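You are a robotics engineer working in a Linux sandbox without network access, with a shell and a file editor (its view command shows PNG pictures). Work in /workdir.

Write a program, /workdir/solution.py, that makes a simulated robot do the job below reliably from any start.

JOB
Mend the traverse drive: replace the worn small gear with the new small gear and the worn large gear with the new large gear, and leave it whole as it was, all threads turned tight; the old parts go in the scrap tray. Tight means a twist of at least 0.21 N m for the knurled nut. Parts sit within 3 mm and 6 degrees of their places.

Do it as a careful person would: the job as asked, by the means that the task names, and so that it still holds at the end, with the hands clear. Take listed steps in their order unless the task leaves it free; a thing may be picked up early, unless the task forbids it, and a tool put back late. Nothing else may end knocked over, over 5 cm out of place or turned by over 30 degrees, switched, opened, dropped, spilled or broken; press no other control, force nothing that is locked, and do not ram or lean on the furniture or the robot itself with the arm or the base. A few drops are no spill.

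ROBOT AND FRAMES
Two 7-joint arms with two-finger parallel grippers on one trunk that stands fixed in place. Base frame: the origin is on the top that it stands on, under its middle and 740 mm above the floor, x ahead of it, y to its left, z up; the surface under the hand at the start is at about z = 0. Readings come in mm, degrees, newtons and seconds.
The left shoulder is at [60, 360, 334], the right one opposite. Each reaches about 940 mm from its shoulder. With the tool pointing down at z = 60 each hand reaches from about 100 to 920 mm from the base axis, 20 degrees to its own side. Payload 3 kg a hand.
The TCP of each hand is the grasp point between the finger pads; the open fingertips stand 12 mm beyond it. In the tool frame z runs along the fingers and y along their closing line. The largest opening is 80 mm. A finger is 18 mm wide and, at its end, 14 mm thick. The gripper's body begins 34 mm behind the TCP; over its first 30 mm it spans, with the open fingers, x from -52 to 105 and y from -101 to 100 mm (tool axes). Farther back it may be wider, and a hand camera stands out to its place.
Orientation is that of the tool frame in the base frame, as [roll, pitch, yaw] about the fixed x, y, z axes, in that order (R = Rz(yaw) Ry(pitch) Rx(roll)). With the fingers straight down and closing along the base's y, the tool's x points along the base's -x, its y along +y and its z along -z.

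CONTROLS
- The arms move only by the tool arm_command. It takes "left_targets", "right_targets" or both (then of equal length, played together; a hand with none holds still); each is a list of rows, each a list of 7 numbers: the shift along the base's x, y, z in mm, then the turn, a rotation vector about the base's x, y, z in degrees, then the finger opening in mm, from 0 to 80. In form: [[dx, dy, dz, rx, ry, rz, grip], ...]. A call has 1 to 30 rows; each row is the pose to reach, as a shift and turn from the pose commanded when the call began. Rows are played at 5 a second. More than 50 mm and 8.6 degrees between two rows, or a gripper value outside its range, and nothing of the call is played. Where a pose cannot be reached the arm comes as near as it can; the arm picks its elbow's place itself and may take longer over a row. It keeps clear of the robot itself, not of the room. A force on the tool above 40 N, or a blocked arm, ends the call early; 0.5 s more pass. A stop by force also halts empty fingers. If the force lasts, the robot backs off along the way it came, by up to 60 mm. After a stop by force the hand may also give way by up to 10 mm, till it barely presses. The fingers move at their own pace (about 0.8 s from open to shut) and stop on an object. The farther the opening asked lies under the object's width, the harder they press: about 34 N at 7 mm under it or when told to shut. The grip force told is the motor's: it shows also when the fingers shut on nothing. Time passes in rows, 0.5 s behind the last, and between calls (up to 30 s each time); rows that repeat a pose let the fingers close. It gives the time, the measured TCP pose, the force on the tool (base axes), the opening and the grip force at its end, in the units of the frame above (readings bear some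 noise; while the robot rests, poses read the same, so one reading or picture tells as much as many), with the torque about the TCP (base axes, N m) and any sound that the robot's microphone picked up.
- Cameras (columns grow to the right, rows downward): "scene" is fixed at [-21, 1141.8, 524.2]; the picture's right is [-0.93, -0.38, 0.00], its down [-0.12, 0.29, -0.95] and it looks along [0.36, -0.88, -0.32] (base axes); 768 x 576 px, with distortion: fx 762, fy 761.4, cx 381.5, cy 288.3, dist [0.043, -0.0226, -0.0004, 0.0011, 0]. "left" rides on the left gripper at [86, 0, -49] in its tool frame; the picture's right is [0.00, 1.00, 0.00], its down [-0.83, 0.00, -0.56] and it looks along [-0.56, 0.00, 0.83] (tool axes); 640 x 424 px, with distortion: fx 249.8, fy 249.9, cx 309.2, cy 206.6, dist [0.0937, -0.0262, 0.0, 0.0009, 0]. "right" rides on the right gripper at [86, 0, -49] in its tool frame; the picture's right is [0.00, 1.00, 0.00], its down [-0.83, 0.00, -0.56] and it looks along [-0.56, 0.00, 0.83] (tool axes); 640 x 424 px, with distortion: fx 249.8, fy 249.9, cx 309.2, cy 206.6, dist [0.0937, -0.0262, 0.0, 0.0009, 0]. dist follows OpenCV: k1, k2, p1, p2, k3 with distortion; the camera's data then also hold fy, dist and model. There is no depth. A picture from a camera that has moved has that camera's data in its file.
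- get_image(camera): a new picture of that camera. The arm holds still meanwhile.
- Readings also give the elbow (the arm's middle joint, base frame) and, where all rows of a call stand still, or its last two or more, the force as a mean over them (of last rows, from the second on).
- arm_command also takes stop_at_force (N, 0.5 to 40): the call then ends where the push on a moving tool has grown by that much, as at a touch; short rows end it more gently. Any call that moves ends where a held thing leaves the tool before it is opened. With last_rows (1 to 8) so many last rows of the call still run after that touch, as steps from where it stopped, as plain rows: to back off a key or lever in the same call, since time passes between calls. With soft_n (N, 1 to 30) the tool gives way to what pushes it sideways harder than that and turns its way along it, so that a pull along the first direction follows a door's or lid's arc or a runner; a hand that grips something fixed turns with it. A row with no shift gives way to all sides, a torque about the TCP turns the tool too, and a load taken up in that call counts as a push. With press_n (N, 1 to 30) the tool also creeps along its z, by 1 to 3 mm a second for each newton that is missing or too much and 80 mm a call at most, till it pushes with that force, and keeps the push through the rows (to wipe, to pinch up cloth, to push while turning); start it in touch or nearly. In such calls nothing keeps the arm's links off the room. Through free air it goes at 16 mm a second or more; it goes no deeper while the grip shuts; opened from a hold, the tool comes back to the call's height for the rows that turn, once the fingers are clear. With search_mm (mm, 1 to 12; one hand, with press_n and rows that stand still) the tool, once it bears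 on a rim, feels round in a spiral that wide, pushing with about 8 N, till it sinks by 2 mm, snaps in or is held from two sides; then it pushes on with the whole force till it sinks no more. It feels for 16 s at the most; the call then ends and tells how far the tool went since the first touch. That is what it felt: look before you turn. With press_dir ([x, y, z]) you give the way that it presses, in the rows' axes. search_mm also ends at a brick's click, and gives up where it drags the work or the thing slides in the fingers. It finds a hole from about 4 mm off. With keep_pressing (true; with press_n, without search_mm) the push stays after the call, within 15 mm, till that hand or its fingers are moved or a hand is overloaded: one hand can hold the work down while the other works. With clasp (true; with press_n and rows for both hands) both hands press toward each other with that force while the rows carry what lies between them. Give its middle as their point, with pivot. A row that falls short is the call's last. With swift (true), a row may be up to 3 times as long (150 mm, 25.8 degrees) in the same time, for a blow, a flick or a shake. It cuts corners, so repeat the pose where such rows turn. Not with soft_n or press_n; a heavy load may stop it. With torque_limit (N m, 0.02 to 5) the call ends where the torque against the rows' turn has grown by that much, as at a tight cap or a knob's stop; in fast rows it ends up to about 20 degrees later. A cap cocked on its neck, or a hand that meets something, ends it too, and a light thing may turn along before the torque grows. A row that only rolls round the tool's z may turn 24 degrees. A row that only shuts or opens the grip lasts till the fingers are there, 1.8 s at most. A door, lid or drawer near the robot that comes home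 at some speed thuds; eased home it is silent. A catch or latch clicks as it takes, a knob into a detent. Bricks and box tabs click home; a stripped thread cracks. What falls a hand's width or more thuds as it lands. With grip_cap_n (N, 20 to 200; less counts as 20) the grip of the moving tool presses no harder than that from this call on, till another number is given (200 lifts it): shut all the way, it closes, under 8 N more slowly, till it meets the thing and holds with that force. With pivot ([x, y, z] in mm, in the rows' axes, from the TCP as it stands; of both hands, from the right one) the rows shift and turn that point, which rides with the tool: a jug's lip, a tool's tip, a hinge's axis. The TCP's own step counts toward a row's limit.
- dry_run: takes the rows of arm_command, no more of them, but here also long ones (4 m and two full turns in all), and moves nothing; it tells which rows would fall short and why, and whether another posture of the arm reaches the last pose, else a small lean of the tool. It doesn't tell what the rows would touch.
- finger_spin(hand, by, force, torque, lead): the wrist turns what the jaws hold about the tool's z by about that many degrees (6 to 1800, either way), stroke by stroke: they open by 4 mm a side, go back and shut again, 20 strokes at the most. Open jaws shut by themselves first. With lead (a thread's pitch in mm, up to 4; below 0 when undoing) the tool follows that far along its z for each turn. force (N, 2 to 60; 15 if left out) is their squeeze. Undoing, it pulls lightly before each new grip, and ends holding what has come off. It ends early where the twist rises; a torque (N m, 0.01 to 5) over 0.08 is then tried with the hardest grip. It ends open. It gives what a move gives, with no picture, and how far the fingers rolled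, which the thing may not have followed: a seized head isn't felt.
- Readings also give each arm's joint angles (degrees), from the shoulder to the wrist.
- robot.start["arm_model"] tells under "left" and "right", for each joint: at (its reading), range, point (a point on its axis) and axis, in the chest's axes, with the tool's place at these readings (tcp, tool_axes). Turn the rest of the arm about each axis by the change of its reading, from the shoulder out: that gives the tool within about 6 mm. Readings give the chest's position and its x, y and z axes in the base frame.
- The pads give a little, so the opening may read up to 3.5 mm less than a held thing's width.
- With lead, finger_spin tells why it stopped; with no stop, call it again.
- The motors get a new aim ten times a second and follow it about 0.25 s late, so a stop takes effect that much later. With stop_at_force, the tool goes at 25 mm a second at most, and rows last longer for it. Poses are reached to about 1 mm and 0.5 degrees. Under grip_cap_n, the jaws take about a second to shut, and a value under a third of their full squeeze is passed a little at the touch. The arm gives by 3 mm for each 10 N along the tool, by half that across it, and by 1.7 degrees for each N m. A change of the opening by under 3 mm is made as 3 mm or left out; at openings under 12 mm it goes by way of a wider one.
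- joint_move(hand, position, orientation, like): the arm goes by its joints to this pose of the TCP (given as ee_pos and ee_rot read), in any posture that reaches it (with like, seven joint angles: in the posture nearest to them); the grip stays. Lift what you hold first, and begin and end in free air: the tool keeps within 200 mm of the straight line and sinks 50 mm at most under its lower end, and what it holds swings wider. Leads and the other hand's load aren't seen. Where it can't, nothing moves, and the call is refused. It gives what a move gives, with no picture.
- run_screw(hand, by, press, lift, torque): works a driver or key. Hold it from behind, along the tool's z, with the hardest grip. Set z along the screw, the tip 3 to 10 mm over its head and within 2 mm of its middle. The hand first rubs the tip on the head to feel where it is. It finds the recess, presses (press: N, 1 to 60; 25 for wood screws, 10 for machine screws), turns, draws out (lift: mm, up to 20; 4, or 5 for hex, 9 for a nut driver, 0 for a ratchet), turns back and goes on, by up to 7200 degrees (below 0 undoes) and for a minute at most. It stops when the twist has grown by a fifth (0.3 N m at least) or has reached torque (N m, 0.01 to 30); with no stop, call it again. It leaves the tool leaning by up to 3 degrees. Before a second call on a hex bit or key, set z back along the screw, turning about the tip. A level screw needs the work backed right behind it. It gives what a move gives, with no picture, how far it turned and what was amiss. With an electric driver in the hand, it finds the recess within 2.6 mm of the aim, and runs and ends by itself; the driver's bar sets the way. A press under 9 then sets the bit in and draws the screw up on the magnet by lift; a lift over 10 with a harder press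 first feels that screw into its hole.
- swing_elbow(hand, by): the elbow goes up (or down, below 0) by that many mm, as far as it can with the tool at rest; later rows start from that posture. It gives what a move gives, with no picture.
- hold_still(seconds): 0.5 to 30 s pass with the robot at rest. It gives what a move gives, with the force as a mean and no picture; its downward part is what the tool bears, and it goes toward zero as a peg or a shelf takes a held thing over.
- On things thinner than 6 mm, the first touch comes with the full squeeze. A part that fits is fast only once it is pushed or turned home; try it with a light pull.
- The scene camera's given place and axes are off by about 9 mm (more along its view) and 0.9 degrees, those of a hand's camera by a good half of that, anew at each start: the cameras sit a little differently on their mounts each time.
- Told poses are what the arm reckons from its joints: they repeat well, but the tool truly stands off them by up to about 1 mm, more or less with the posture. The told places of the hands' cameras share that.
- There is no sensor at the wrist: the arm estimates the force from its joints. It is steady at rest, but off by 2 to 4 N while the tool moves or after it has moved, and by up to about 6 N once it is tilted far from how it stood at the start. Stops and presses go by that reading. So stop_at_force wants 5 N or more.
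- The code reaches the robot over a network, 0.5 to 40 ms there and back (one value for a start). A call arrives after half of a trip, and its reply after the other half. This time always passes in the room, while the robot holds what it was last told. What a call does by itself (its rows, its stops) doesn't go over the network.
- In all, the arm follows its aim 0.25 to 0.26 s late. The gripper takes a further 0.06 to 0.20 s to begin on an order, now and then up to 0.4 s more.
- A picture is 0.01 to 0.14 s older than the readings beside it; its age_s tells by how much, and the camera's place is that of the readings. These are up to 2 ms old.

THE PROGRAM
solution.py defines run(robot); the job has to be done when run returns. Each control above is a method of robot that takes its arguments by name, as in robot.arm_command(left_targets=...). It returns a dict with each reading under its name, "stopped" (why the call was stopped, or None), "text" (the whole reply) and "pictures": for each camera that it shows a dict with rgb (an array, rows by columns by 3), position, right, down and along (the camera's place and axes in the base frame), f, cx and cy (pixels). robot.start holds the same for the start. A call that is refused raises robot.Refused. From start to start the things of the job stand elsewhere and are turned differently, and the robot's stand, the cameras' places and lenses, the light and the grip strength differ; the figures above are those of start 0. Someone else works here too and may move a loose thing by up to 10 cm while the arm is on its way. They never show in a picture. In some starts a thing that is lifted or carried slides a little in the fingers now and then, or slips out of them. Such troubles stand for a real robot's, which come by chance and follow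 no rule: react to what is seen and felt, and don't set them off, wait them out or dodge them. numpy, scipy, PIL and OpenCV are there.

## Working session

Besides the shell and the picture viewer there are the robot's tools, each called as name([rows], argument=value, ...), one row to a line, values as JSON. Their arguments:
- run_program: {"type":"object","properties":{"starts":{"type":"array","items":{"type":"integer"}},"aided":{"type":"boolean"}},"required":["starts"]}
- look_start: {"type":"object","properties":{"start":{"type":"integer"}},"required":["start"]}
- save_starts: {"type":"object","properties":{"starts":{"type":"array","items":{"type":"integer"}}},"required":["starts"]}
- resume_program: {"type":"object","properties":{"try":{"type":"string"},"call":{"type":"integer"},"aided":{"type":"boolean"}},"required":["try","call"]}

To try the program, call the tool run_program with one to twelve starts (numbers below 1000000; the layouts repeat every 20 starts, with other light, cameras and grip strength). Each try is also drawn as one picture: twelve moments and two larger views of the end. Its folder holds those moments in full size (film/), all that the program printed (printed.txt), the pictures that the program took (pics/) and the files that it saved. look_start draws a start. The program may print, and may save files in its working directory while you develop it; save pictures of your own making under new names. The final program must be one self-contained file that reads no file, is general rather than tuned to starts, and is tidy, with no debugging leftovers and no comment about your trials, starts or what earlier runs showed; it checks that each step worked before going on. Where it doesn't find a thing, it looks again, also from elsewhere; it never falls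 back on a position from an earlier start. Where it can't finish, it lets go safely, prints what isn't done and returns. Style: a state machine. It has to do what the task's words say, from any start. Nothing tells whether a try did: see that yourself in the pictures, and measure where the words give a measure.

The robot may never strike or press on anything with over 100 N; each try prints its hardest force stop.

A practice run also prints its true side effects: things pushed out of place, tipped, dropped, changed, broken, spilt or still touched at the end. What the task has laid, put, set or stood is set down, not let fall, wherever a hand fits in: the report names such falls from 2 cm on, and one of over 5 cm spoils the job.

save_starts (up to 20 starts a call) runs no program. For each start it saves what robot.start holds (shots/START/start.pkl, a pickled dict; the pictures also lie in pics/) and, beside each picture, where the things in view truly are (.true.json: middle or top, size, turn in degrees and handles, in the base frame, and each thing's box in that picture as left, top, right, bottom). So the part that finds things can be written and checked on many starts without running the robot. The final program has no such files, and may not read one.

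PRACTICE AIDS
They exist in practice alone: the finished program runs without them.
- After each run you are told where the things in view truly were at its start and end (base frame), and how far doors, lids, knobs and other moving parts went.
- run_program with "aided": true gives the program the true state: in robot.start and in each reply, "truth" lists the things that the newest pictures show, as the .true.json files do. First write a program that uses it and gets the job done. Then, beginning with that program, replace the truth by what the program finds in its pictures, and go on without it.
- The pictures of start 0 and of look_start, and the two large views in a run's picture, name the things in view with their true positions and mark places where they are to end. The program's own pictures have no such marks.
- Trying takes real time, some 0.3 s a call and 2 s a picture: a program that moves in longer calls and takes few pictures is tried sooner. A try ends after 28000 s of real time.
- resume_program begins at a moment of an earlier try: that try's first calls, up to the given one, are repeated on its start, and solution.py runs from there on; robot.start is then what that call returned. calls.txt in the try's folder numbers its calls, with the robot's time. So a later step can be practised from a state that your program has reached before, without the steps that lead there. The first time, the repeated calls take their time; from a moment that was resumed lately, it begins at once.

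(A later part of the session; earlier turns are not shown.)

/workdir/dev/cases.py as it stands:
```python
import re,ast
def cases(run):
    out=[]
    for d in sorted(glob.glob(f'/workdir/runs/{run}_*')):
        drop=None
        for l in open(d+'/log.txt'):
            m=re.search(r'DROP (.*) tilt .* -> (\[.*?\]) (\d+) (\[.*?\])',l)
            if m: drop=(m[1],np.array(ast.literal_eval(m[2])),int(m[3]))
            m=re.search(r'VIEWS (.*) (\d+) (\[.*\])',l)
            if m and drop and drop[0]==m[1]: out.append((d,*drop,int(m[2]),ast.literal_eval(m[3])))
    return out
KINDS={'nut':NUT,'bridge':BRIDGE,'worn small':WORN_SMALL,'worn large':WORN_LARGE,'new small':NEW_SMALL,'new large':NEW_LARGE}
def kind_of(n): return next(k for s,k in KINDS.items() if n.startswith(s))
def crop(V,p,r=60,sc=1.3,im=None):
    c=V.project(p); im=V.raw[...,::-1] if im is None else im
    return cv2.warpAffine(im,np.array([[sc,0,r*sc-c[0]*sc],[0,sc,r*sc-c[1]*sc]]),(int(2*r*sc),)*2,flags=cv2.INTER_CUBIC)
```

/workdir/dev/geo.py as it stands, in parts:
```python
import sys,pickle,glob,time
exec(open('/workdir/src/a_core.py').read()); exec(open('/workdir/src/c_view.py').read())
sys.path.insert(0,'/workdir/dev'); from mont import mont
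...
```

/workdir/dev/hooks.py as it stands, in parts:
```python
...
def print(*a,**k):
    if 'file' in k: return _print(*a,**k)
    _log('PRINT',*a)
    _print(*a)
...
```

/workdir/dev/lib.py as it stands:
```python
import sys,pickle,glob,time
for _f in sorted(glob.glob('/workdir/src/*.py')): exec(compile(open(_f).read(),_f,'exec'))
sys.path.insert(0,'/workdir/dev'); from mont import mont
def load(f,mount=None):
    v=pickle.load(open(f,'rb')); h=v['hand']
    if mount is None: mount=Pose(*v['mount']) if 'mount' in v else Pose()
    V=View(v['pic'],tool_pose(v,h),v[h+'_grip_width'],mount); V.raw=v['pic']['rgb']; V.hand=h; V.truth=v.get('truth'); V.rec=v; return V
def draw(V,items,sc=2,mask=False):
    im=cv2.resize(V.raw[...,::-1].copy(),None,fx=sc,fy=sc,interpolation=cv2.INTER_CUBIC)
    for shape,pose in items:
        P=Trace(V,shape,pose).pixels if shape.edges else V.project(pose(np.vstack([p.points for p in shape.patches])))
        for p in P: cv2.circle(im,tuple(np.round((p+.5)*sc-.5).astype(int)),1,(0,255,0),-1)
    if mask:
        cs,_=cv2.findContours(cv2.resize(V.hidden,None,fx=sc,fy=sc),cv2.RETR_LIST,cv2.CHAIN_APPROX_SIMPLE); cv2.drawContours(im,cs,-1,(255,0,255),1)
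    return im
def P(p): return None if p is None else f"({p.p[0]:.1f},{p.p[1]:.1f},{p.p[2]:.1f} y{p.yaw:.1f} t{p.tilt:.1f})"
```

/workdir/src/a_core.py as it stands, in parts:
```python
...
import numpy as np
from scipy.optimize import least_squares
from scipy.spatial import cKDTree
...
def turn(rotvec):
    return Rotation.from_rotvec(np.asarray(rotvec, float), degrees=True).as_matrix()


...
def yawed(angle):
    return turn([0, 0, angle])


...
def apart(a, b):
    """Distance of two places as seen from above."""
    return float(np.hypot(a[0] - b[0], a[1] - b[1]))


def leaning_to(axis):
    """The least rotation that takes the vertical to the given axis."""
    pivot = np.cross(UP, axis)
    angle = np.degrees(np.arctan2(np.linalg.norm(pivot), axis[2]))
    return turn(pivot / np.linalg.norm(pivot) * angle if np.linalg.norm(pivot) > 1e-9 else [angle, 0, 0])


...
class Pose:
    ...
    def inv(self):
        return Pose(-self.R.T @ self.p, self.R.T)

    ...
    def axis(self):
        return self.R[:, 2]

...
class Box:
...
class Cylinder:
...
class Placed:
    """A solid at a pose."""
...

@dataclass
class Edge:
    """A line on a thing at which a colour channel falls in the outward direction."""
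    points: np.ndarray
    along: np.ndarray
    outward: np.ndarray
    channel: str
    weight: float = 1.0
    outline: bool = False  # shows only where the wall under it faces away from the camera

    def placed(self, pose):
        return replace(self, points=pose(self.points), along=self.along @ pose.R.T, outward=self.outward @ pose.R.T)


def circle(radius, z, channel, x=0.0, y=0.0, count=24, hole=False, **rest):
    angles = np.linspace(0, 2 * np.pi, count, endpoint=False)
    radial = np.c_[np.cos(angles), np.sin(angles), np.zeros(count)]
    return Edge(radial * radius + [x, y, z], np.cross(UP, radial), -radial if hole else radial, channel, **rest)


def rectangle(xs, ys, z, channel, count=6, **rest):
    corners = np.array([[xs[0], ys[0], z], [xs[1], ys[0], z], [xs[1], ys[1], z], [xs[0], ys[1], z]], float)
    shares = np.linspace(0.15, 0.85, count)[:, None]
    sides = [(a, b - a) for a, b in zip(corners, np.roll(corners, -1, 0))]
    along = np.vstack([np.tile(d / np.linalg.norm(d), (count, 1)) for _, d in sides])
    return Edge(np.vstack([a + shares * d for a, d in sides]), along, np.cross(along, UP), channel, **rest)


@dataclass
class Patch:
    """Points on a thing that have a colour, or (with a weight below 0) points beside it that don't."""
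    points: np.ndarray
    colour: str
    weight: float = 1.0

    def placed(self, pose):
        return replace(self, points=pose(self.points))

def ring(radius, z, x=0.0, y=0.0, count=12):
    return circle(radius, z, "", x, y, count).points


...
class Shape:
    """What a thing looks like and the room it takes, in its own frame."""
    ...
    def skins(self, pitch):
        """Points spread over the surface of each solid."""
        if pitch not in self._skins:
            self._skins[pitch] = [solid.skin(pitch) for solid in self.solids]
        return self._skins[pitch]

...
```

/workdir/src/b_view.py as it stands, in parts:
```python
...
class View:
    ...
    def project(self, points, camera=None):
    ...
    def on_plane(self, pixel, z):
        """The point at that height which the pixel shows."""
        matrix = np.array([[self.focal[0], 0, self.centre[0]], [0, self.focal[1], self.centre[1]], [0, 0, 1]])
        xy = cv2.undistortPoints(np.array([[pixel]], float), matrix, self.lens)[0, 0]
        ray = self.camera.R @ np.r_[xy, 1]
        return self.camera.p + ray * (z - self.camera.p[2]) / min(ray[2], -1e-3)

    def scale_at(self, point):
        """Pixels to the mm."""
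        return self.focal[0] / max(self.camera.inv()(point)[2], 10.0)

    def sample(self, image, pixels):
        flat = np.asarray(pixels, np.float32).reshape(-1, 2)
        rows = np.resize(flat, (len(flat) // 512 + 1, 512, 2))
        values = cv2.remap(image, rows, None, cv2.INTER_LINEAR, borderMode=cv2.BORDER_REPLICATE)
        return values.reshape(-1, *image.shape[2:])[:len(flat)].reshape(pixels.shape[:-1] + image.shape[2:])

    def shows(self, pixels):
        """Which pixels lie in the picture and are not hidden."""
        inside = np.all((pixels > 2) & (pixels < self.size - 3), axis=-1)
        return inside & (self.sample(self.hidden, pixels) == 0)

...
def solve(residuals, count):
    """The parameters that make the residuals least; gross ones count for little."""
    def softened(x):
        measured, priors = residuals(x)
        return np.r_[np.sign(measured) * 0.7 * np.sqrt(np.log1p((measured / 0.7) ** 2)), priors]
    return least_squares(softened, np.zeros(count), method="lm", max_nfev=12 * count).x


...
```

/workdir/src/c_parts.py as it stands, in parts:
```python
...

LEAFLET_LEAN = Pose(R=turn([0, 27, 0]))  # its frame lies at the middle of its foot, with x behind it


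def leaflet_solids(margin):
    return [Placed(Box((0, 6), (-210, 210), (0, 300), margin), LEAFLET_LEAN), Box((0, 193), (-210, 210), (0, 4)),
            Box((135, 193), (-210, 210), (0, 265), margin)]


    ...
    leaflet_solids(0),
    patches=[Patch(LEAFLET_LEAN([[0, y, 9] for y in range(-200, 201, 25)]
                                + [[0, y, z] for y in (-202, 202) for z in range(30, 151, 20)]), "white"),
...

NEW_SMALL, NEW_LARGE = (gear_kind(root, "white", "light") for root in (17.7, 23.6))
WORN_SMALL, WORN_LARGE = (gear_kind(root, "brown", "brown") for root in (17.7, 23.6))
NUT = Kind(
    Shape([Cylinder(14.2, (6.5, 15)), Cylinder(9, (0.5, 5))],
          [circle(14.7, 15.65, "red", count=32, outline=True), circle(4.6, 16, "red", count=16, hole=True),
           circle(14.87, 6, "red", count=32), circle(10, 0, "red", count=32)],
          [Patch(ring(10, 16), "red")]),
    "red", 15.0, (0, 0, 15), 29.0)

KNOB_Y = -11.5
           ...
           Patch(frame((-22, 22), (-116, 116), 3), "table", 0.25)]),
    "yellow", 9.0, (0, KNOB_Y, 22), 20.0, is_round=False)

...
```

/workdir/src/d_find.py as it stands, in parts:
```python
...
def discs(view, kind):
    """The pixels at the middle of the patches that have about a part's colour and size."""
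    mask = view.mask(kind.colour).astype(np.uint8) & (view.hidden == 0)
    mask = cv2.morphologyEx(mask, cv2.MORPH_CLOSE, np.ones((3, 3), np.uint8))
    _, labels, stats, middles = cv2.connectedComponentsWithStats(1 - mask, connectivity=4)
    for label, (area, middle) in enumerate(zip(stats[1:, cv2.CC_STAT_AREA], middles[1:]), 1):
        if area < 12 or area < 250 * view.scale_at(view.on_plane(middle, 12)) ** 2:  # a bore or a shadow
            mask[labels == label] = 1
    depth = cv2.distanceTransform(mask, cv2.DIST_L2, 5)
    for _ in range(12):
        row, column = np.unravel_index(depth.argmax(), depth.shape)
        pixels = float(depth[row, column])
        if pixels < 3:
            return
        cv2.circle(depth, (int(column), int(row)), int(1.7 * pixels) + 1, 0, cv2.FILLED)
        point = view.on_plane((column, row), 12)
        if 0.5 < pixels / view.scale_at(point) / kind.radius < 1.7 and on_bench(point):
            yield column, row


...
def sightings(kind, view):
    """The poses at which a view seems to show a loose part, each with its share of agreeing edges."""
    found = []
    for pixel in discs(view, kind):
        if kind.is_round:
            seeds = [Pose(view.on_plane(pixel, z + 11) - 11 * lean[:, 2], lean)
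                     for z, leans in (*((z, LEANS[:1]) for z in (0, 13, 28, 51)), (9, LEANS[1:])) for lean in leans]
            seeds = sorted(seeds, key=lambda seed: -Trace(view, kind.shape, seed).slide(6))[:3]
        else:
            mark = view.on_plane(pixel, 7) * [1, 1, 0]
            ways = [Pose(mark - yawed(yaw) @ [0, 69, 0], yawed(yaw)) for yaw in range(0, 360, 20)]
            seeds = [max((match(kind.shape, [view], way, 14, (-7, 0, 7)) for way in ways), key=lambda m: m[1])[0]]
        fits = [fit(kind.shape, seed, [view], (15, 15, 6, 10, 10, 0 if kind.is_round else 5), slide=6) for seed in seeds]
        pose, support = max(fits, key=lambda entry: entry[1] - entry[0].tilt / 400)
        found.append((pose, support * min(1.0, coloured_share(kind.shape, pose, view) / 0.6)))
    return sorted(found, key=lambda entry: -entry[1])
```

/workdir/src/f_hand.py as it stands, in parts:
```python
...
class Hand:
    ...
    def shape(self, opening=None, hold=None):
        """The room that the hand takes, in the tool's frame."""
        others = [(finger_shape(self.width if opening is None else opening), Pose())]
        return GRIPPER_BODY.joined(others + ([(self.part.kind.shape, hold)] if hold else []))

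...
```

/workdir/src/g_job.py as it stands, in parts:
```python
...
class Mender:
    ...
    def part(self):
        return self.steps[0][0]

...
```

View /tmp/m.png

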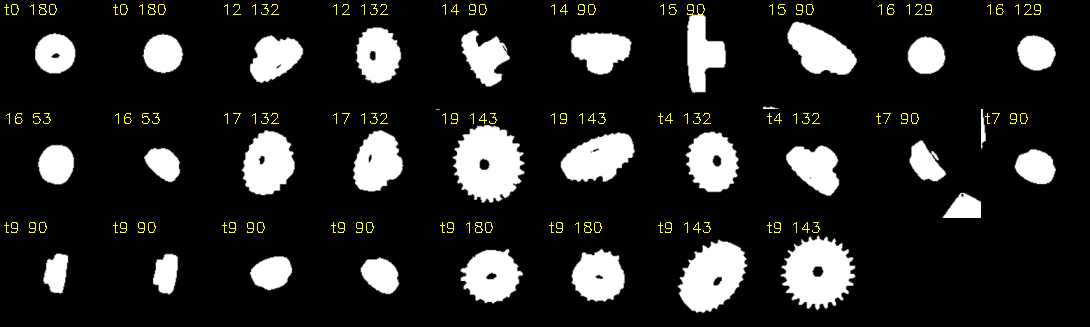

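```bash
cd /workdir && cat > dev/sil.py <<'E'
from scipy.optimize import minimize
class Outline:
    """How a round part shows in one view, around a point."""
    def __init__(self, view, kind, point):
        self.view, self.kind = view, kind
        half = int(2.2 * kind.radius * view.scale_at(point)) + 4
        self.corner = np.round(view.project(point)) - half
        grid = self.corner + np.stack(np.meshgrid(*[np.arange(2 * half + 1)] * 2), -1)
        self.shown = view.shows(grid)
        mask = view.sample(view.mask(kind.colour), grid) > 0.5
        self.mask = binary_fill_holes(mask) & self.shown
        light = view.sample(view.rgb, grid).max(-1)
        self.dark = np.clip(2.4 - 3 * light / np.median(light[self.mask]), 0, 1) if self.mask.any() else 0 * light
        self.kernel = np.ones((2 * int(3 * view.scale_at(point)) + 3,) * 2, np.uint8)
    def drawn(self, hulls):
        image = np.zeros(self.mask.shape, np.uint8)
        for points in hulls:
            pixels = np.round((self.view.project(points) - self.corner) * 16).astype(np.int32)
            cv2.fillConvexPoly(image, cv2.convexHull(pixels), 255, cv2.LINE_8, 4)
        return image>0
    def score(self, pose):
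        cover = self.drawn([pose(h) for h in self.kind.hulls]) & self.shown
        near = cv2.dilate(cover.astype(np.uint8), self.kernel) > 0
        overlap = np.sum(cover & self.mask) / max(np.sum(cover | (near & self.mask)), 1)
        eye = pose.inv()(self.view.camera.p)
        facing = eye[2] / np.linalg.norm(eye)
        mouth = pose(ring(3, self.kind.height * (facing > 0), count=6))
        dark = self.view.sample(self.dark.astype(np.float32), self.view.project(mouth) - self.corner).mean()
        return overlap + 0.2 * abs(facing) * (dark - 0.5)
from scipy.ndimage import binary_fill_holes
def cyl(r,zs): return np.vstack([ring(r,z,count=20) for z in zs])
for K,root in ((NEW_SMALL,17.7),(NEW_LARGE,23.6),(WORN_SMALL,17.7),(WORN_LARGE,23.6)):
    K.hulls=[cyl(root+(2.5 if K.colour=='white' else 1),(0,10)),cyl(9.7,(10,23.3))]; K.height=23.3; K.mid=7.5
NUT.hulls=[cyl(14.6,(6,15.6)),cyl(9.8,(0,6))]; NUT.height=15.6; NUT.mid=9.5
def sphere(n):
    k=np.arange(n); z=1-2*k/(n-1); a=k*2.39996; r=np.sqrt(np.maximum(1-z*z,0)); return np.c_[r*np.cos(a),r*np.sin(a),z]
def size_up(kind,views,point):
    # triangulate the blobs' middles
    A=np.eye(3)*0.02; A[0,0]=A[1,1]=1e-4; b=A@point
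    for v in views:
        o=Outline(v,kind,point); n,lab,st,mid=cv2.connectedComponentsWithStats(o.mask.astype(np.uint8))
        if n<2: continue
        c=np.array(o.mask.shape)/2
        k=1+np.argmax(st[1:,4]/(1+(np.linalg.norm(mid[1:]-c,axis=1)/(0.3*c[0]))**4))
        ray=v.on_plane(mid[k]+o.corner,0)-v.camera.p; ray/=np.linalg.norm(ray); Pm=np.eye(3)-np.outer(ray,ray); A=A+Pm; b=b+Pm@v.camera.p
    centre=np.linalg.solve(A,b)
    outs=[Outline(v,kind,centre) for v in views]
    def at(seed,x): R=turn(seed@[4*x[3],4*x[4],0])@seed; return Pose(centre+x[:3]-kind.mid*R[:,2],R)
    def cost(x,seed):
        pose=at(seed,x); under=max(-1.5-min(pose(h)[:,2].min() for h in kind.hulls),0)
        return under/30-np.mean([o.score(pose) for o in outs])
    seeds=sorted((leaning_to(a) for a in sphere(90)),key=lambda s:cost(np.zeros(5),s))
    keep=[]
    for s in seeds:
        if len(keep)<4 and all(s[:,2]@k[:,2]<0.8 for k in keep): keep.append(s)
    res=[]
    for s in keep:
        r=minimize(cost,np.zeros(5),args=(s,),method='Nelder-Mead',options=dict(initial_simplex=np.vstack([np.zeros(5),2*np.eye(5)]),maxfev=160,xatol=0.2,fatol=0.002))
        res.append((-r.fun,at(s,r.x)))
    return sorted(res,key=lambda r:-r[0])
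E
cat > /tmp/a.py <<'E'
exec(open('/workdir/dev/lib.py').read()); exec(open('/workdir/dev/cases.py').read()); exec(open('/workdir/dev/sil.py').read())
for d,n,p,t,first,vs in cases('022'):
    K=kind_of(n); out=[]
    if not K.is_round: continue
    V=[load(f'{d}/v{k:03d}.pkl') for k in vs]
    for m in (1,2,3):
        t0=time.time(); r=size_up(K,V[:m],p*[1,1,0]+[5,-5,14]); s,q=r[0]
        rival=max([s2 for s2,q2 in r if q2.axis@q.axis<0.5],default=0)
        pts=np.vstack([q(h) for h in K.hulls]); c=(pts.min(0)+pts.max(0))/2
        out.append(f"{s:.2f}/{rival:.2f} t{q.tilt:3.0f} e{np.round(c-p).astype(int).tolist()}")
    print(d[-2:],n[:10].ljust(10),f'{t:3d}',*out,f'{time.time()-t0:.1f}s',sep=' | ')
E
python /tmp/a.py
```

```text
t0 | nut at the | 180 | 1.00/0.98 t170 e[0, 1, 3] | 1.03/0.96 t177 e[0, -1, -1] | 1.03/0.97 t178 e[0, 0, -1] | 0.3s
t0 | nut at the |   0 | 1.08/1.06 t167 e[1, 0, 3] | 1.04/0.99 t  7 e[0, 0, 0] | 1.03/0.99 t  7 e[0, 0, 0] | 0.4s
11 | nut at the |   0 | 1.07/1.06 t169 e[0, 1, 6] | 1.04/1.01 t  6 e[0, 0, 0] | 1.05/1.03 t  4 e[-1, 0, -1] | 0.4s
11 | new small  |   0 | 0.94/0.90 t  2 e[-1, 0, -1] | 0.93/0.78 t  1 e[0, 0, -1] | 0.94/0.79 t  1 e[0, 0, -1] | 0.3s
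11 | new large  |   0 | 1.01/0.96 t  1 e[0, 0, -1] | 1.01/0.86 t  1 e[-1, 0, -1] | 1.01/0.86 t  1 e[-1, -1, -1] | 0.3s
12 | nut at the |   0 | 1.05/1.02 t163 e[1, 1, 2] | 1.02/0.98 t  8 e[0, 0, 0] | 1.01/0.98 t  7 e[0, 0, 0] | 0.3s
12 | new small  | 132 | 0.95/0.74 t128 e[4, 3, 4] | 0.97/0.76 t128 e[3, 3, 4] | 0.97/0.80 t128 e[3, 3, 4] | 0.3s
14 | nut at the |   0 | 1.08/1.03 t166 e[1, -1, 3] | 1.04/1.04 t  4 e[1, 0, -1] | 1.03/0.99 t  9 e[1, 0, 0] | 0.3s
14 | nut at the |   0 | 1.06/1.01 t162 e[1, 0, 2] | 1.02/0.98 t  7 e[0, 0, 0] | 1.02/1.00 t  3 e[0, 0, -1] | 0.3s
14 | worn small |   0 | 0.91/0.89 t  3 e[4, -1, 4] | 0.94/0.78 t  1 e[0, 1, -1] | 0.94/0.78 t  1 e[0, 1, -2] | 0.4s
14 | worn large |   0 | 1.03/0.91 t  1 e[0, 1, -1] | 1.00/0.86 t  1 e[0, 1, -1] | 1.01/0.86 t  1 e[0, 1, -2] | 0.4s
14 | new small  |  90 | 0.82/0.64 t121 e[2, -8, -3] | 0.87/0.73 t 91 e[-1, 0, 0] | 0.89/0.69 t 91 e[-1, -1, 0] | 0.3s
15 | new small  |   0 | 1.01/0.94 t  1 e[0, 0, -1] | 0.99/0.80 t  0 e[0, 0, -1] | 0.99/0.81 t  1 e[0, -1, -1] | 0.3s
15 | new large  |  90 | 0.92/0.51 t 93 e[1, -2, -1] | 0.89/0.67 t 90 e[0, -1, 0] | 0.92/0.75 t 92 e[0, -1, 0] | 0.4s
16 | nut at the | 129 | 1.05/1.02 t133 e[2, 1, -4] | 0.98/0.93 t127 e[1, 1, -3] | 0.97/0.91 t125 e[1, 1, -2] | 0.3s
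16 | nut at the |  53 | 1.00/0.91 t 57 e[0, 1, 1] | 0.97/0.84 t 58 e[0, 1, 2] | 0.98/0.86 t 59 e[0, 1, 1] | 0.3s
17 | nut at the |   0 | 1.08/1.05 t162 e[1, 0, 3] | 1.04/1.00 t  2 e[1, 0, -1] | 1.04/0.98 t  1 e[0, 0, -1] | 0.3s
17 | new small  | 132 | 0.98/0.84 t132 e[3, -3, 3] | 0.97/0.80 t131 e[4, -3, 4] | 0.97/0.82 t130 e[4, -2, 5] | 0.3s
17 | new large  |  20 | 0.94/0.87 t 19 e[-1, 0, -6] | 0.97/0.90 t 21 e[-2, -1, -4] | 0.98/0.87 t 20 e[-2, 0, -4] | 0.4s
18 | nut at the |   0 | 0.98/0.96 t158 e[1, 1, 8] | 1.01/0.97 t  2 e[0, 1, -1] | 1.02/0.97 t  2 e[0, 1, -1] | 0.4s
19 | new large  | 143 | 1.01/1.00 t143 e[2, -3, 5] | 0.97/0.82 t142 e[2, -3, 6] | 0.98/0.87 t142 e[2, -3, 6] | 0.4s
t4 | nut at the |   0 | 0.71/0.66 t155 e[-19, -3, -44] | 1.00/0.99 t  7 e[0, -1, 0] | 0.99/0.97 t  9 e[0, -1, 1] | 0.4s
t4 | new small  | 132 | 0.99/0.95 t129 e[-5, 1, 6] | 0.96/0.80 t130 e[-4, 1, 5] | 0.97/0.81 t129 e[-4, 1, 5] | 0.3s
t4 | new large  |   0 | 0.96/0.94 t  4 e[3, 0, 6] | 1.02/0.86 t  0 e[0, 0, -1] | 1.02/0.86 t  1 e[0, -1, -1] | 0.4s
t7 | nut at the |  90 | 0.87/0.75 t105 e[1, 0, 1] | 0.86/0.79 t 95 e[1, 0, 0] | 0.88/0.80 t 96 e[2, 0, 0] | 0.3s
t9 | nut at the |  90 | 0.91/0.75 t 90 e[0, -1, -1] | 0.90/0.76 t 89 e[-1, -1, 0] | 0.90/0.75 t 90 e[-1, -1, 0] | 0.3s
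t9 | nut at the |  90 | 0.93/0.86 t 97 e[1, 0, 0] | 0.89/0.84 t 92 e[1, 0, -1] | 0.90/0.84 t 96 e[0, 0, 0] | 0.3s
t9 | worn small | 180 | 1.02/0.97 t 16 e[1, 2, 4] | 0.98/0.91 t179 e[0, 0, -2] | 0.98/0.88 t179 e[0, 0, -1] | 0.4s
t9 | worn large |   0 | 1.02/0.94 t  1 e[1, 0, -3] | 1.01/0.92 t  0 e[0, 0, -3] | 1.01/0.90 t  1 e[0, 0, -2] | 0.4s
t9 | new small  |   0 | 0.95/0.90 t  3 e[-1, -1, -1] | 0.96/0.79 t  1 e[0, -1, 0] | 0.96/0.80 t  1 e[-1, -1, -1] | 0.4s
t9 | new large  | 143 | 0.98/0.89 t140 e[3, -2, 5] | 0.98/0.89 t140 e[3, -2, 6] | 0.98/0.85 t141 e[3, -2, 6] | 0.4s
```

```bash
cd /workdir && cat > dev/sub.py <<'E'
def sub(f,a,b,n=1):
    s=open('/workdir/src/'+f).read(); assert s.count(a)==n,(f,a,s.count(a)); open('/workdir/src/'+f,'w').write(s.replace(a,b))
def between(f,a,b,new):
    s=open('/workdir/src/'+f).read(); assert s.count(a)==1,(f,a,s.count(a)); i=s.index(a); j=s.index(b,i) if b else len(s)
    open('/workdir/src/'+f,'w').write(s[:i]+new+s[j:])
E
python - <<'E'
exec(open('/workdir/dev/sub.py').read())
sub('a_core.py','from scipy.optimize import least_squares','from scipy.ndimage import binary_fill_holes\nfrom scipy.optimize import least_squares, minimize')
between('c_parts.py','LEAFLET_LEAN = ','    patches=[Patch(LEAFLET_LEAN','''LEAFLET_LEAN = Pose(R=turn([0, 27, 0]))  # its frame lies at the middle of its foot, with x behind it
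LEAFLET_ROOM = Shape([Placed(Box((0, 6), (-210, 210), (12, 300), margin=12), LEAFLET_LEAN),
                      Box((0, 193), (-210, 210), (0, 4)), Box((135, 193), (-210, 210), (0, 265), margin=12)])
LEAFLET = Shape(
    [Placed(Box((0, 6), (-210, 210), (18, 300)), LEAFLET_LEAN), Box((15, 193), (-210, 210), (0, 4)),
     Box((135, 193), (-210, 210), (0, 265))],
''')
between('c_parts.py','@dataclass\nclass Kind:','NEW_SMALL, NEW_LARGE','''@dataclass
class Grip:
    at: tuple  # where on the part the TCP goes
    width: float  # between the jaws

    @property
    def opening(self):
        """Of the jaws when they go round the part."""
        return self.width + 16


@dataclass
class Kind:
    """A sort of part. Its frame lies at the middle of its underside."""
    shape: Shape
    colour: str
    radius: float  # of the coloured disc by which it is spotted
    height: float
    grip: Grip
    rim: Grip = None  # by which a round part is taken when it has tipped over
    held_shape: Shape = None  # if only some of its edges show well between the fingers

    @property
    def is_round(self):
        return self.rim is not None


def gear_kind(root, colour, channel):
    solids = [Cylinder(root - 0.5, (0, 9.7)), Cylinder(root + 3, (0, 7)), Cylinder(9.3, (9.7, 23))]
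    bore, hub = circle(4.25, 23.3, channel, count=16, hole=True, weight=2), circle(9.75, 23.3, channel)
    patches = [Patch(ring(root - 3.5, 10), colour), Patch(ring(7, 23.3, count=6), colour)]
    return Kind(Shape(solids, [bore, hub, circle(root, 10, channel, count=48)], patches), colour, root + 1, 23.3,
                Grip((0, 0, 24), 19.0), Grip((0, 0, 5), 2 * root + 6),
                held_shape=Shape(solids, [bore, circle(root + 0.3, 10, channel, count=48)]))


''')
sub('c_parts.py','"red", 15.0, (0, 0, 15), 29.0)','"red", 15.0, 15.7, Grip((0, 0, 15), 29.0), Grip((0, 0, 11), 29.0))')
sub('c_parts.py','"yellow", 9.0, (0, KNOB_Y, 22), 20.0, is_round=False)','"yellow", 9.0, 26.0, Grip((0, KNOB_Y, 22), 20.0))')
sub('d_find.py','if 0.5 < pixels / view.scale_at(point) / kind.radius < 1.7','if 0.35 < pixels / view.scale_at(point) / kind.radius < 1.7')
sub('d_find.py','key=lambda entry: entry[1] - entry[0].tilt / 400)','key=lambda entry: entry[1] - (entry[0].tilt + entry[0].p[2]) / 400)')
sub('d_find.py','''    return sorted(found, key=lambda entry: -entry[1])
''','''    return found


class Outline:
    """How a round part shows in one view, about a point."""

    def __init__(self, view, kind, point):
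        self.view, self.kind = view, kind
        half = int(2.2 * kind.radius * view.scale_at(point)) + 4
        self.corner = np.round(view.project(point)) - half
        grid = self.corner + np.stack(np.meshgrid(*[np.arange(2 * half + 1)] * 2), -1)
        self.shown = view.shows(grid)
        self.mask = binary_fill_holes(view.sample(view.mask(kind.colour), grid) > 0.5) & self.shown
        light = view.sample(view.rgb, grid).max(-1)
        self.dark = np.clip(2.4 - 3 * light / (np.median(light[self.mask]) if self.mask.any() else 1), 0, 1)
        self.border = np.ones((2 * int(3 * view.scale_at(point)) + 3,) * 2, np.uint8)

    def sight_line(self):
        """The way from the camera to the blob in the middle."""
        _, _, stats, middles = cv2.connectedComponentsWithStats(self.mask.astype(np.uint8))
        half = len(self.mask) // 2
        weights = stats[1:, cv2.CC_STAT_AREA] / (1 + (np.linalg.norm(middles[1:] - half, axis=1) / half / 0.3) ** 4)
        middle = middles[1 + weights.argmax()] if len(weights) else half
        line = self.view.on_plane(self.corner + middle, 0) - self.view.camera.p
        return line / np.linalg.norm(line)

    def score(self, pose):
        """About 1 if the part at that pose covers just its colour, with its bore where the picture is dark."""
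        cover = np.zeros(self.mask.shape, np.uint8)
        for skin in self.kind.shape.skins(10.0):
            pixels = np.round((self.view.project(pose(skin)) - self.corner) * 16).astype(np.int32)
            cv2.fillConvexPoly(cover, cv2.convexHull(pixels), 1, cv2.LINE_8, 4)
        inside, near = (cover > 0) & self.shown, cv2.dilate(cover, self.border) > 0
        overlap = np.sum(inside & self.mask) / max(np.sum(inside | (near & self.mask)), 0.6 * cover.sum(), 1)
        eye = pose.inv()(self.view.camera.p)
        bore = self.view.project(pose(ring(3, self.kind.height * (eye[2] > 0), count=6))) - self.corner
        return overlap + 0.3 * abs(eye[2]) / np.linalg.norm(eye) * (self.view.sample(self.dark, bore).mean() - 0.7)


ATTITUDES = [yawed(137.5 * k) @ turn([0, np.degrees(np.arccos(1 - k / 45)), 0]) for k in range(91)]


def fit_outline(kind, views, point):
    """The pose of a round part that lies near a point, whichever way up, and how well the views agree with it."""
    across, target = np.diag([1e-4, 1e-4, 0.02]), np.array([1e-4, 1e-4, 0.02]) * point
    for view in views:
        line = Outline(view, kind, point).sight_line()
        off_line = np.eye(3) - np.outer(line, line)
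        across, target = across + off_line, target + off_line @ view.camera.p
    middle = np.linalg.solve(across, target)
    outlines = [Outline(view, kind, middle) for view in views]

    def pose_at(x, attitude):
        axes = attitude @ turn([4 * x[3], 4 * x[4], 0])
        return Pose(middle + x[:3] - 8.5 * axes[:, 2], axes)

    def cost(x, attitude):
        pose = pose_at(x, attitude)
        lowest = pose(kind.shape.skin(10.0))[:, 2].min()
        unlikely = max(-1 - lowest, 0) / 30 + np.clip(lowest - 1, 0, 5) / 250  # sunk into the table, or above it
        return unlikely - np.mean([outline.score(pose) for outline in outlines])

    seeds = []
    for attitude in sorted(ATTITUDES, key=lambda attitude: cost(np.zeros(5), attitude)):
        if len(seeds) < 5 and all(attitude[:, 2] @ seed[:, 2] < 0.75 for seed in seeds):
            seeds.append(attitude)
    options = {"initial_simplex": 2 * np.eye(6, 5, -1), "maxfev": 160, "xatol": 0.2, "fatol": 0.002}
    fits = [(minimize(cost, np.zeros(5), (seed,), "Nelder-Mead", options=options), seed) for seed in seeds]
    best, seed = min(fits, key=lambda entry: entry[0].fun)
    pose = pose_at(best.x, seed)
    return Pose(pose.p, leaning_to(pose.axis)), -best.fun


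def tipped_sightings(kind, view):
    """Like sightings, for a round part that may lie any way up."""
    return [fit_outline(kind, [view], view.on_plane(pixel, 15)) for pixel in discs(view, kind)]
''')
E
cat > /tmp/a.py <<'E'
exec(open('/workdir/dev/lib.py').read()); exec(open('/workdir/dev/cases.py').read())
_min=minimize; R=[]
def minimize(*a,**k):
    r=_min(*a,**k); R.append((-r.fun,(a[2][0]@turn([4*r.x[3],4*r.x[4],0]))[:,2])); return r
for d,n,p,t,first,vs in cases('022'):
    K=kind_of(n); out=[]
    if not K.is_round: continue
    V=[load(f'{d}/v{k:03d}.pkl') for k in vs]
    for m in (2,3):
        R.clear(); t0=time.time(); q,s=fit_outline(K,V[:m],p*[1,1,0]+[5,-5,14])
        rival=max([s2 for s2,a in R if a@q.axis<0.5],default=0)
        out.append(f"{s:.2f} d{s-rival:.2f} t{q.tilt:3.0f} e{np.round(q([0,0,K.height/2])-p).astype(int).tolist()}")
    V=load(f'{d}/v{first:03d}.pkl'); ss=tipped_sightings(K,V)
    out.append('far %.2f others %s'%(max([s for q,s in ss if apart(q.p,p)<30],default=0),sorted([round(float(s),2) for q,s in ss if apart(q.p,p)>=30])[::-1][:3]))
    print(d[-2:],n[:10].ljust(10),f'{t:3d}',*out,f'{time.time()-t0:.1f}s',sep=' | ')
E
python /tmp/a.py
```

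```text
t0 | nut at the | 180 | 1.04 d0.07 t179 e[0, 0, 0] | 1.04 d0.06 t179 e[0, 0, 0] | far 1.01 others [] | 0.6s
t0 | nut at the |   0 | 1.06 d0.09 t  4 e[0, -1, -1] | 1.05 d0.11 t  3 e[0, 0, 0] | far 1.00 others [0.88, 0.3, 0.28] | 1.1s
11 | nut at the |   0 | 1.05 d0.07 t  4 e[0, 0, 0] | 1.06 d0.07 t 11 e[0, 1, 0] | far 1.06 others [0.85, 0.08] | 0.9s
11 | new small  |   0 | 0.92 d0.18 t  1 e[0, 0, -1] | 0.92 d0.17 t  1 e[0, 0, -1] | far 0.00 others [0.78, 0.74, 0.72] | 1.6s
11 | new large  |   0 | 1.00 d0.16 t  1 e[-1, 0, 0] | 0.99 d0.16 t  0 e[-1, -1, 0] | far 0.97 others [0.96, 0.79, 0.78] | 2.3s
12 | nut at the |   0 | 1.05 d0.07 t  7 e[0, 0, 0] | 1.06 d0.11 t  8 e[0, 0, 0] | far 0.95 others [0.83] | 0.8s
12 | new small  | 132 | 0.97 d0.27 t130 e[-1, -1, 0] | 0.97 d0.23 t129 e[-1, -1, 0] | far 0.90 others [0.77, 0.72, 0.71] | 1.7s
14 | nut at the |   0 | 1.06 d0.05 t  8 e[1, -1, 0] | 1.05 d0.09 t  3 e[1, -1, 0] | far 0.93 others [0.73, 0.63, 0.39] | 1.0s
14 | nut at the |   0 | 1.05 d0.10 t  7 e[0, 0, 0] | 1.05 d0.08 t 10 e[0, 0, 0] | far 1.00 others [0.93, 0.73, 0.73] | 1.1s
14 | worn small |   0 | 0.84 d0.12 t  1 e[0, 0, -1] | 0.85 d0.11 t  0 e[0, 0, -1] | far 0.76 others [0.78, 0.55, 0.28] | 1.3s
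14 | worn large |   0 | 0.92 d0.13 t  1 e[1, 0, -1] | 0.92 d0.11 t  0 e[0, 0, -1] | far 0.85 others [] | 0.9s
14 | new small  |  90 | 0.86 d0.14 t 95 e[0, 0, 0] | 0.89 d0.22 t 90 e[0, 0, 0] | far 0.00 others [0.85, 0.83, 0.8] | 1.6s
15 | new small  |   0 | 0.98 d0.21 t  1 e[0, -1, -1] | 0.98 d0.21 t  1 e[0, 0, -1] | far 0.87 others [0.92, 0.81, 0.64] | 1.5s
15 | new large  |  90 | 0.89 d0.24 t 90 e[0, 0, 1] | 0.91 d0.19 t 91 e[0, -1, 0] | far 0.88 others [0.75, 0.73, 0.73] | 1.9s
16 | nut at the | 129 | 0.96 d0.07 t132 e[-1, 0, 0] | 0.94 d0.08 t132 e[-1, 0, 0] | far 0.94 others [0.78, 0.74] | 0.8s
16 | nut at the |  53 | 0.97 d0.14 t 53 e[0, -1, 0] | 0.99 d0.13 t 53 e[0, -1, 0] | far 0.90 others [0.84, 0.27, 0.27] | 1.0s
17 | nut at the |   0 | 1.06 d0.10 t  7 e[0, -1, 0] | 1.06 d0.13 t  4 e[1, 0, 0] | far 0.95 others [0.72, 0.69, 0.22] | 1.0s
17 | new small  | 132 | 0.98 d0.23 t131 e[-1, 1, 1] | 0.98 d0.23 t131 e[-1, 1, 0] | far 0.99 others [0.81, 0.81, 0.81] | 2.1s
17 | new large  |  20 | 0.96 d0.11 t 18 e[1, 0, -1] | 0.94 d0.13 t 20 e[0, -1, -1] | far 1.01 others [0.8, 0.75, 0.75] | 1.9s
18 | nut at the |   0 | 1.05 d0.09 t  6 e[0, 1, 0] | 1.05 d0.10 t  4 e[0, 1, -1] | far 0.88 others [0.78, 0.78, 0.19] | 1.0s
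19 | new large  | 143 | 0.96 d0.19 t142 e[0, 0, 1] | 0.97 d0.15 t143 e[0, 1, 1] | far 0.97 others [0.75, 0.73, 0.73] | 1.7s
t4 | nut at the |   0 | 0.97 d0.05 t  5 e[0, -1, 1] | 0.96 d0.11 t  3 e[0, -1, 1] | far 0.74 others [0.98] | 0.7s
t4 | new small  | 132 | 0.95 d0.20 t132 e[0, -1, 0] | 0.97 d0.20 t131 e[0, -1, 0] | far 0.93 others [0.65, 0.62] | 1.0s
t4 | new large  |   0 | 1.01 d0.20 t  1 e[0, 0, 1] | 1.01 d0.18 t  0 e[0, 0, 0] | far 0.82 others [0.8, 0.77, 0.75] | 2.2s
t7 | nut at the |  90 | 0.89 d0.11 t 91 e[0, 1, 1] | 0.91 d0.11 t 92 e[0, 1, 0] | far 0.87 others [0.75, 0.74, 0.74] | 1.1s
t9 | nut at the |  90 | 0.94 d0.18 t 90 e[0, -1, 0] | 0.93 d0.17 t 90 e[0, -1, 0] | far 1.01 others [0.81, 0.75, 0.69] | 1.3s
t9 | nut at the |  90 | 0.93 d0.11 t 90 e[1, 0, 1] | 0.92 d0.10 t 90 e[1, 0, 1] | far 0.82 others [0.95] | 0.9s
t9 | worn small | 180 | 0.88 d0.07 t157 e[0, -4, 1] | 0.85 d0.04 t156 e[-2, -3, 1] | far 0.82 others [0.77, 0.56, 0.4] | 1.5s
t9 | worn large |   0 | 0.92 d0.07 t  2 e[0, 0, -3] | 0.92 d0.10 t  2 e[1, 0, -2] | far 0.89 others [0.67, 0.46] | 1.2s
t9 | new small  |   0 | 0.95 d0.18 t  2 e[0, -1, 0] | 0.95 d0.18 t  0 e[0, -1, 0] | far 0.00 others [0.77, 0.72] | 1.0s
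t9 | new large  | 143 | 0.98 d0.15 t141 e[-1, 0, 0] | 0.98 d0.17 t141 e[-1, 0, 0] | far 1.02 others [0.91, 0.78, 0.72] | 2.4s
```

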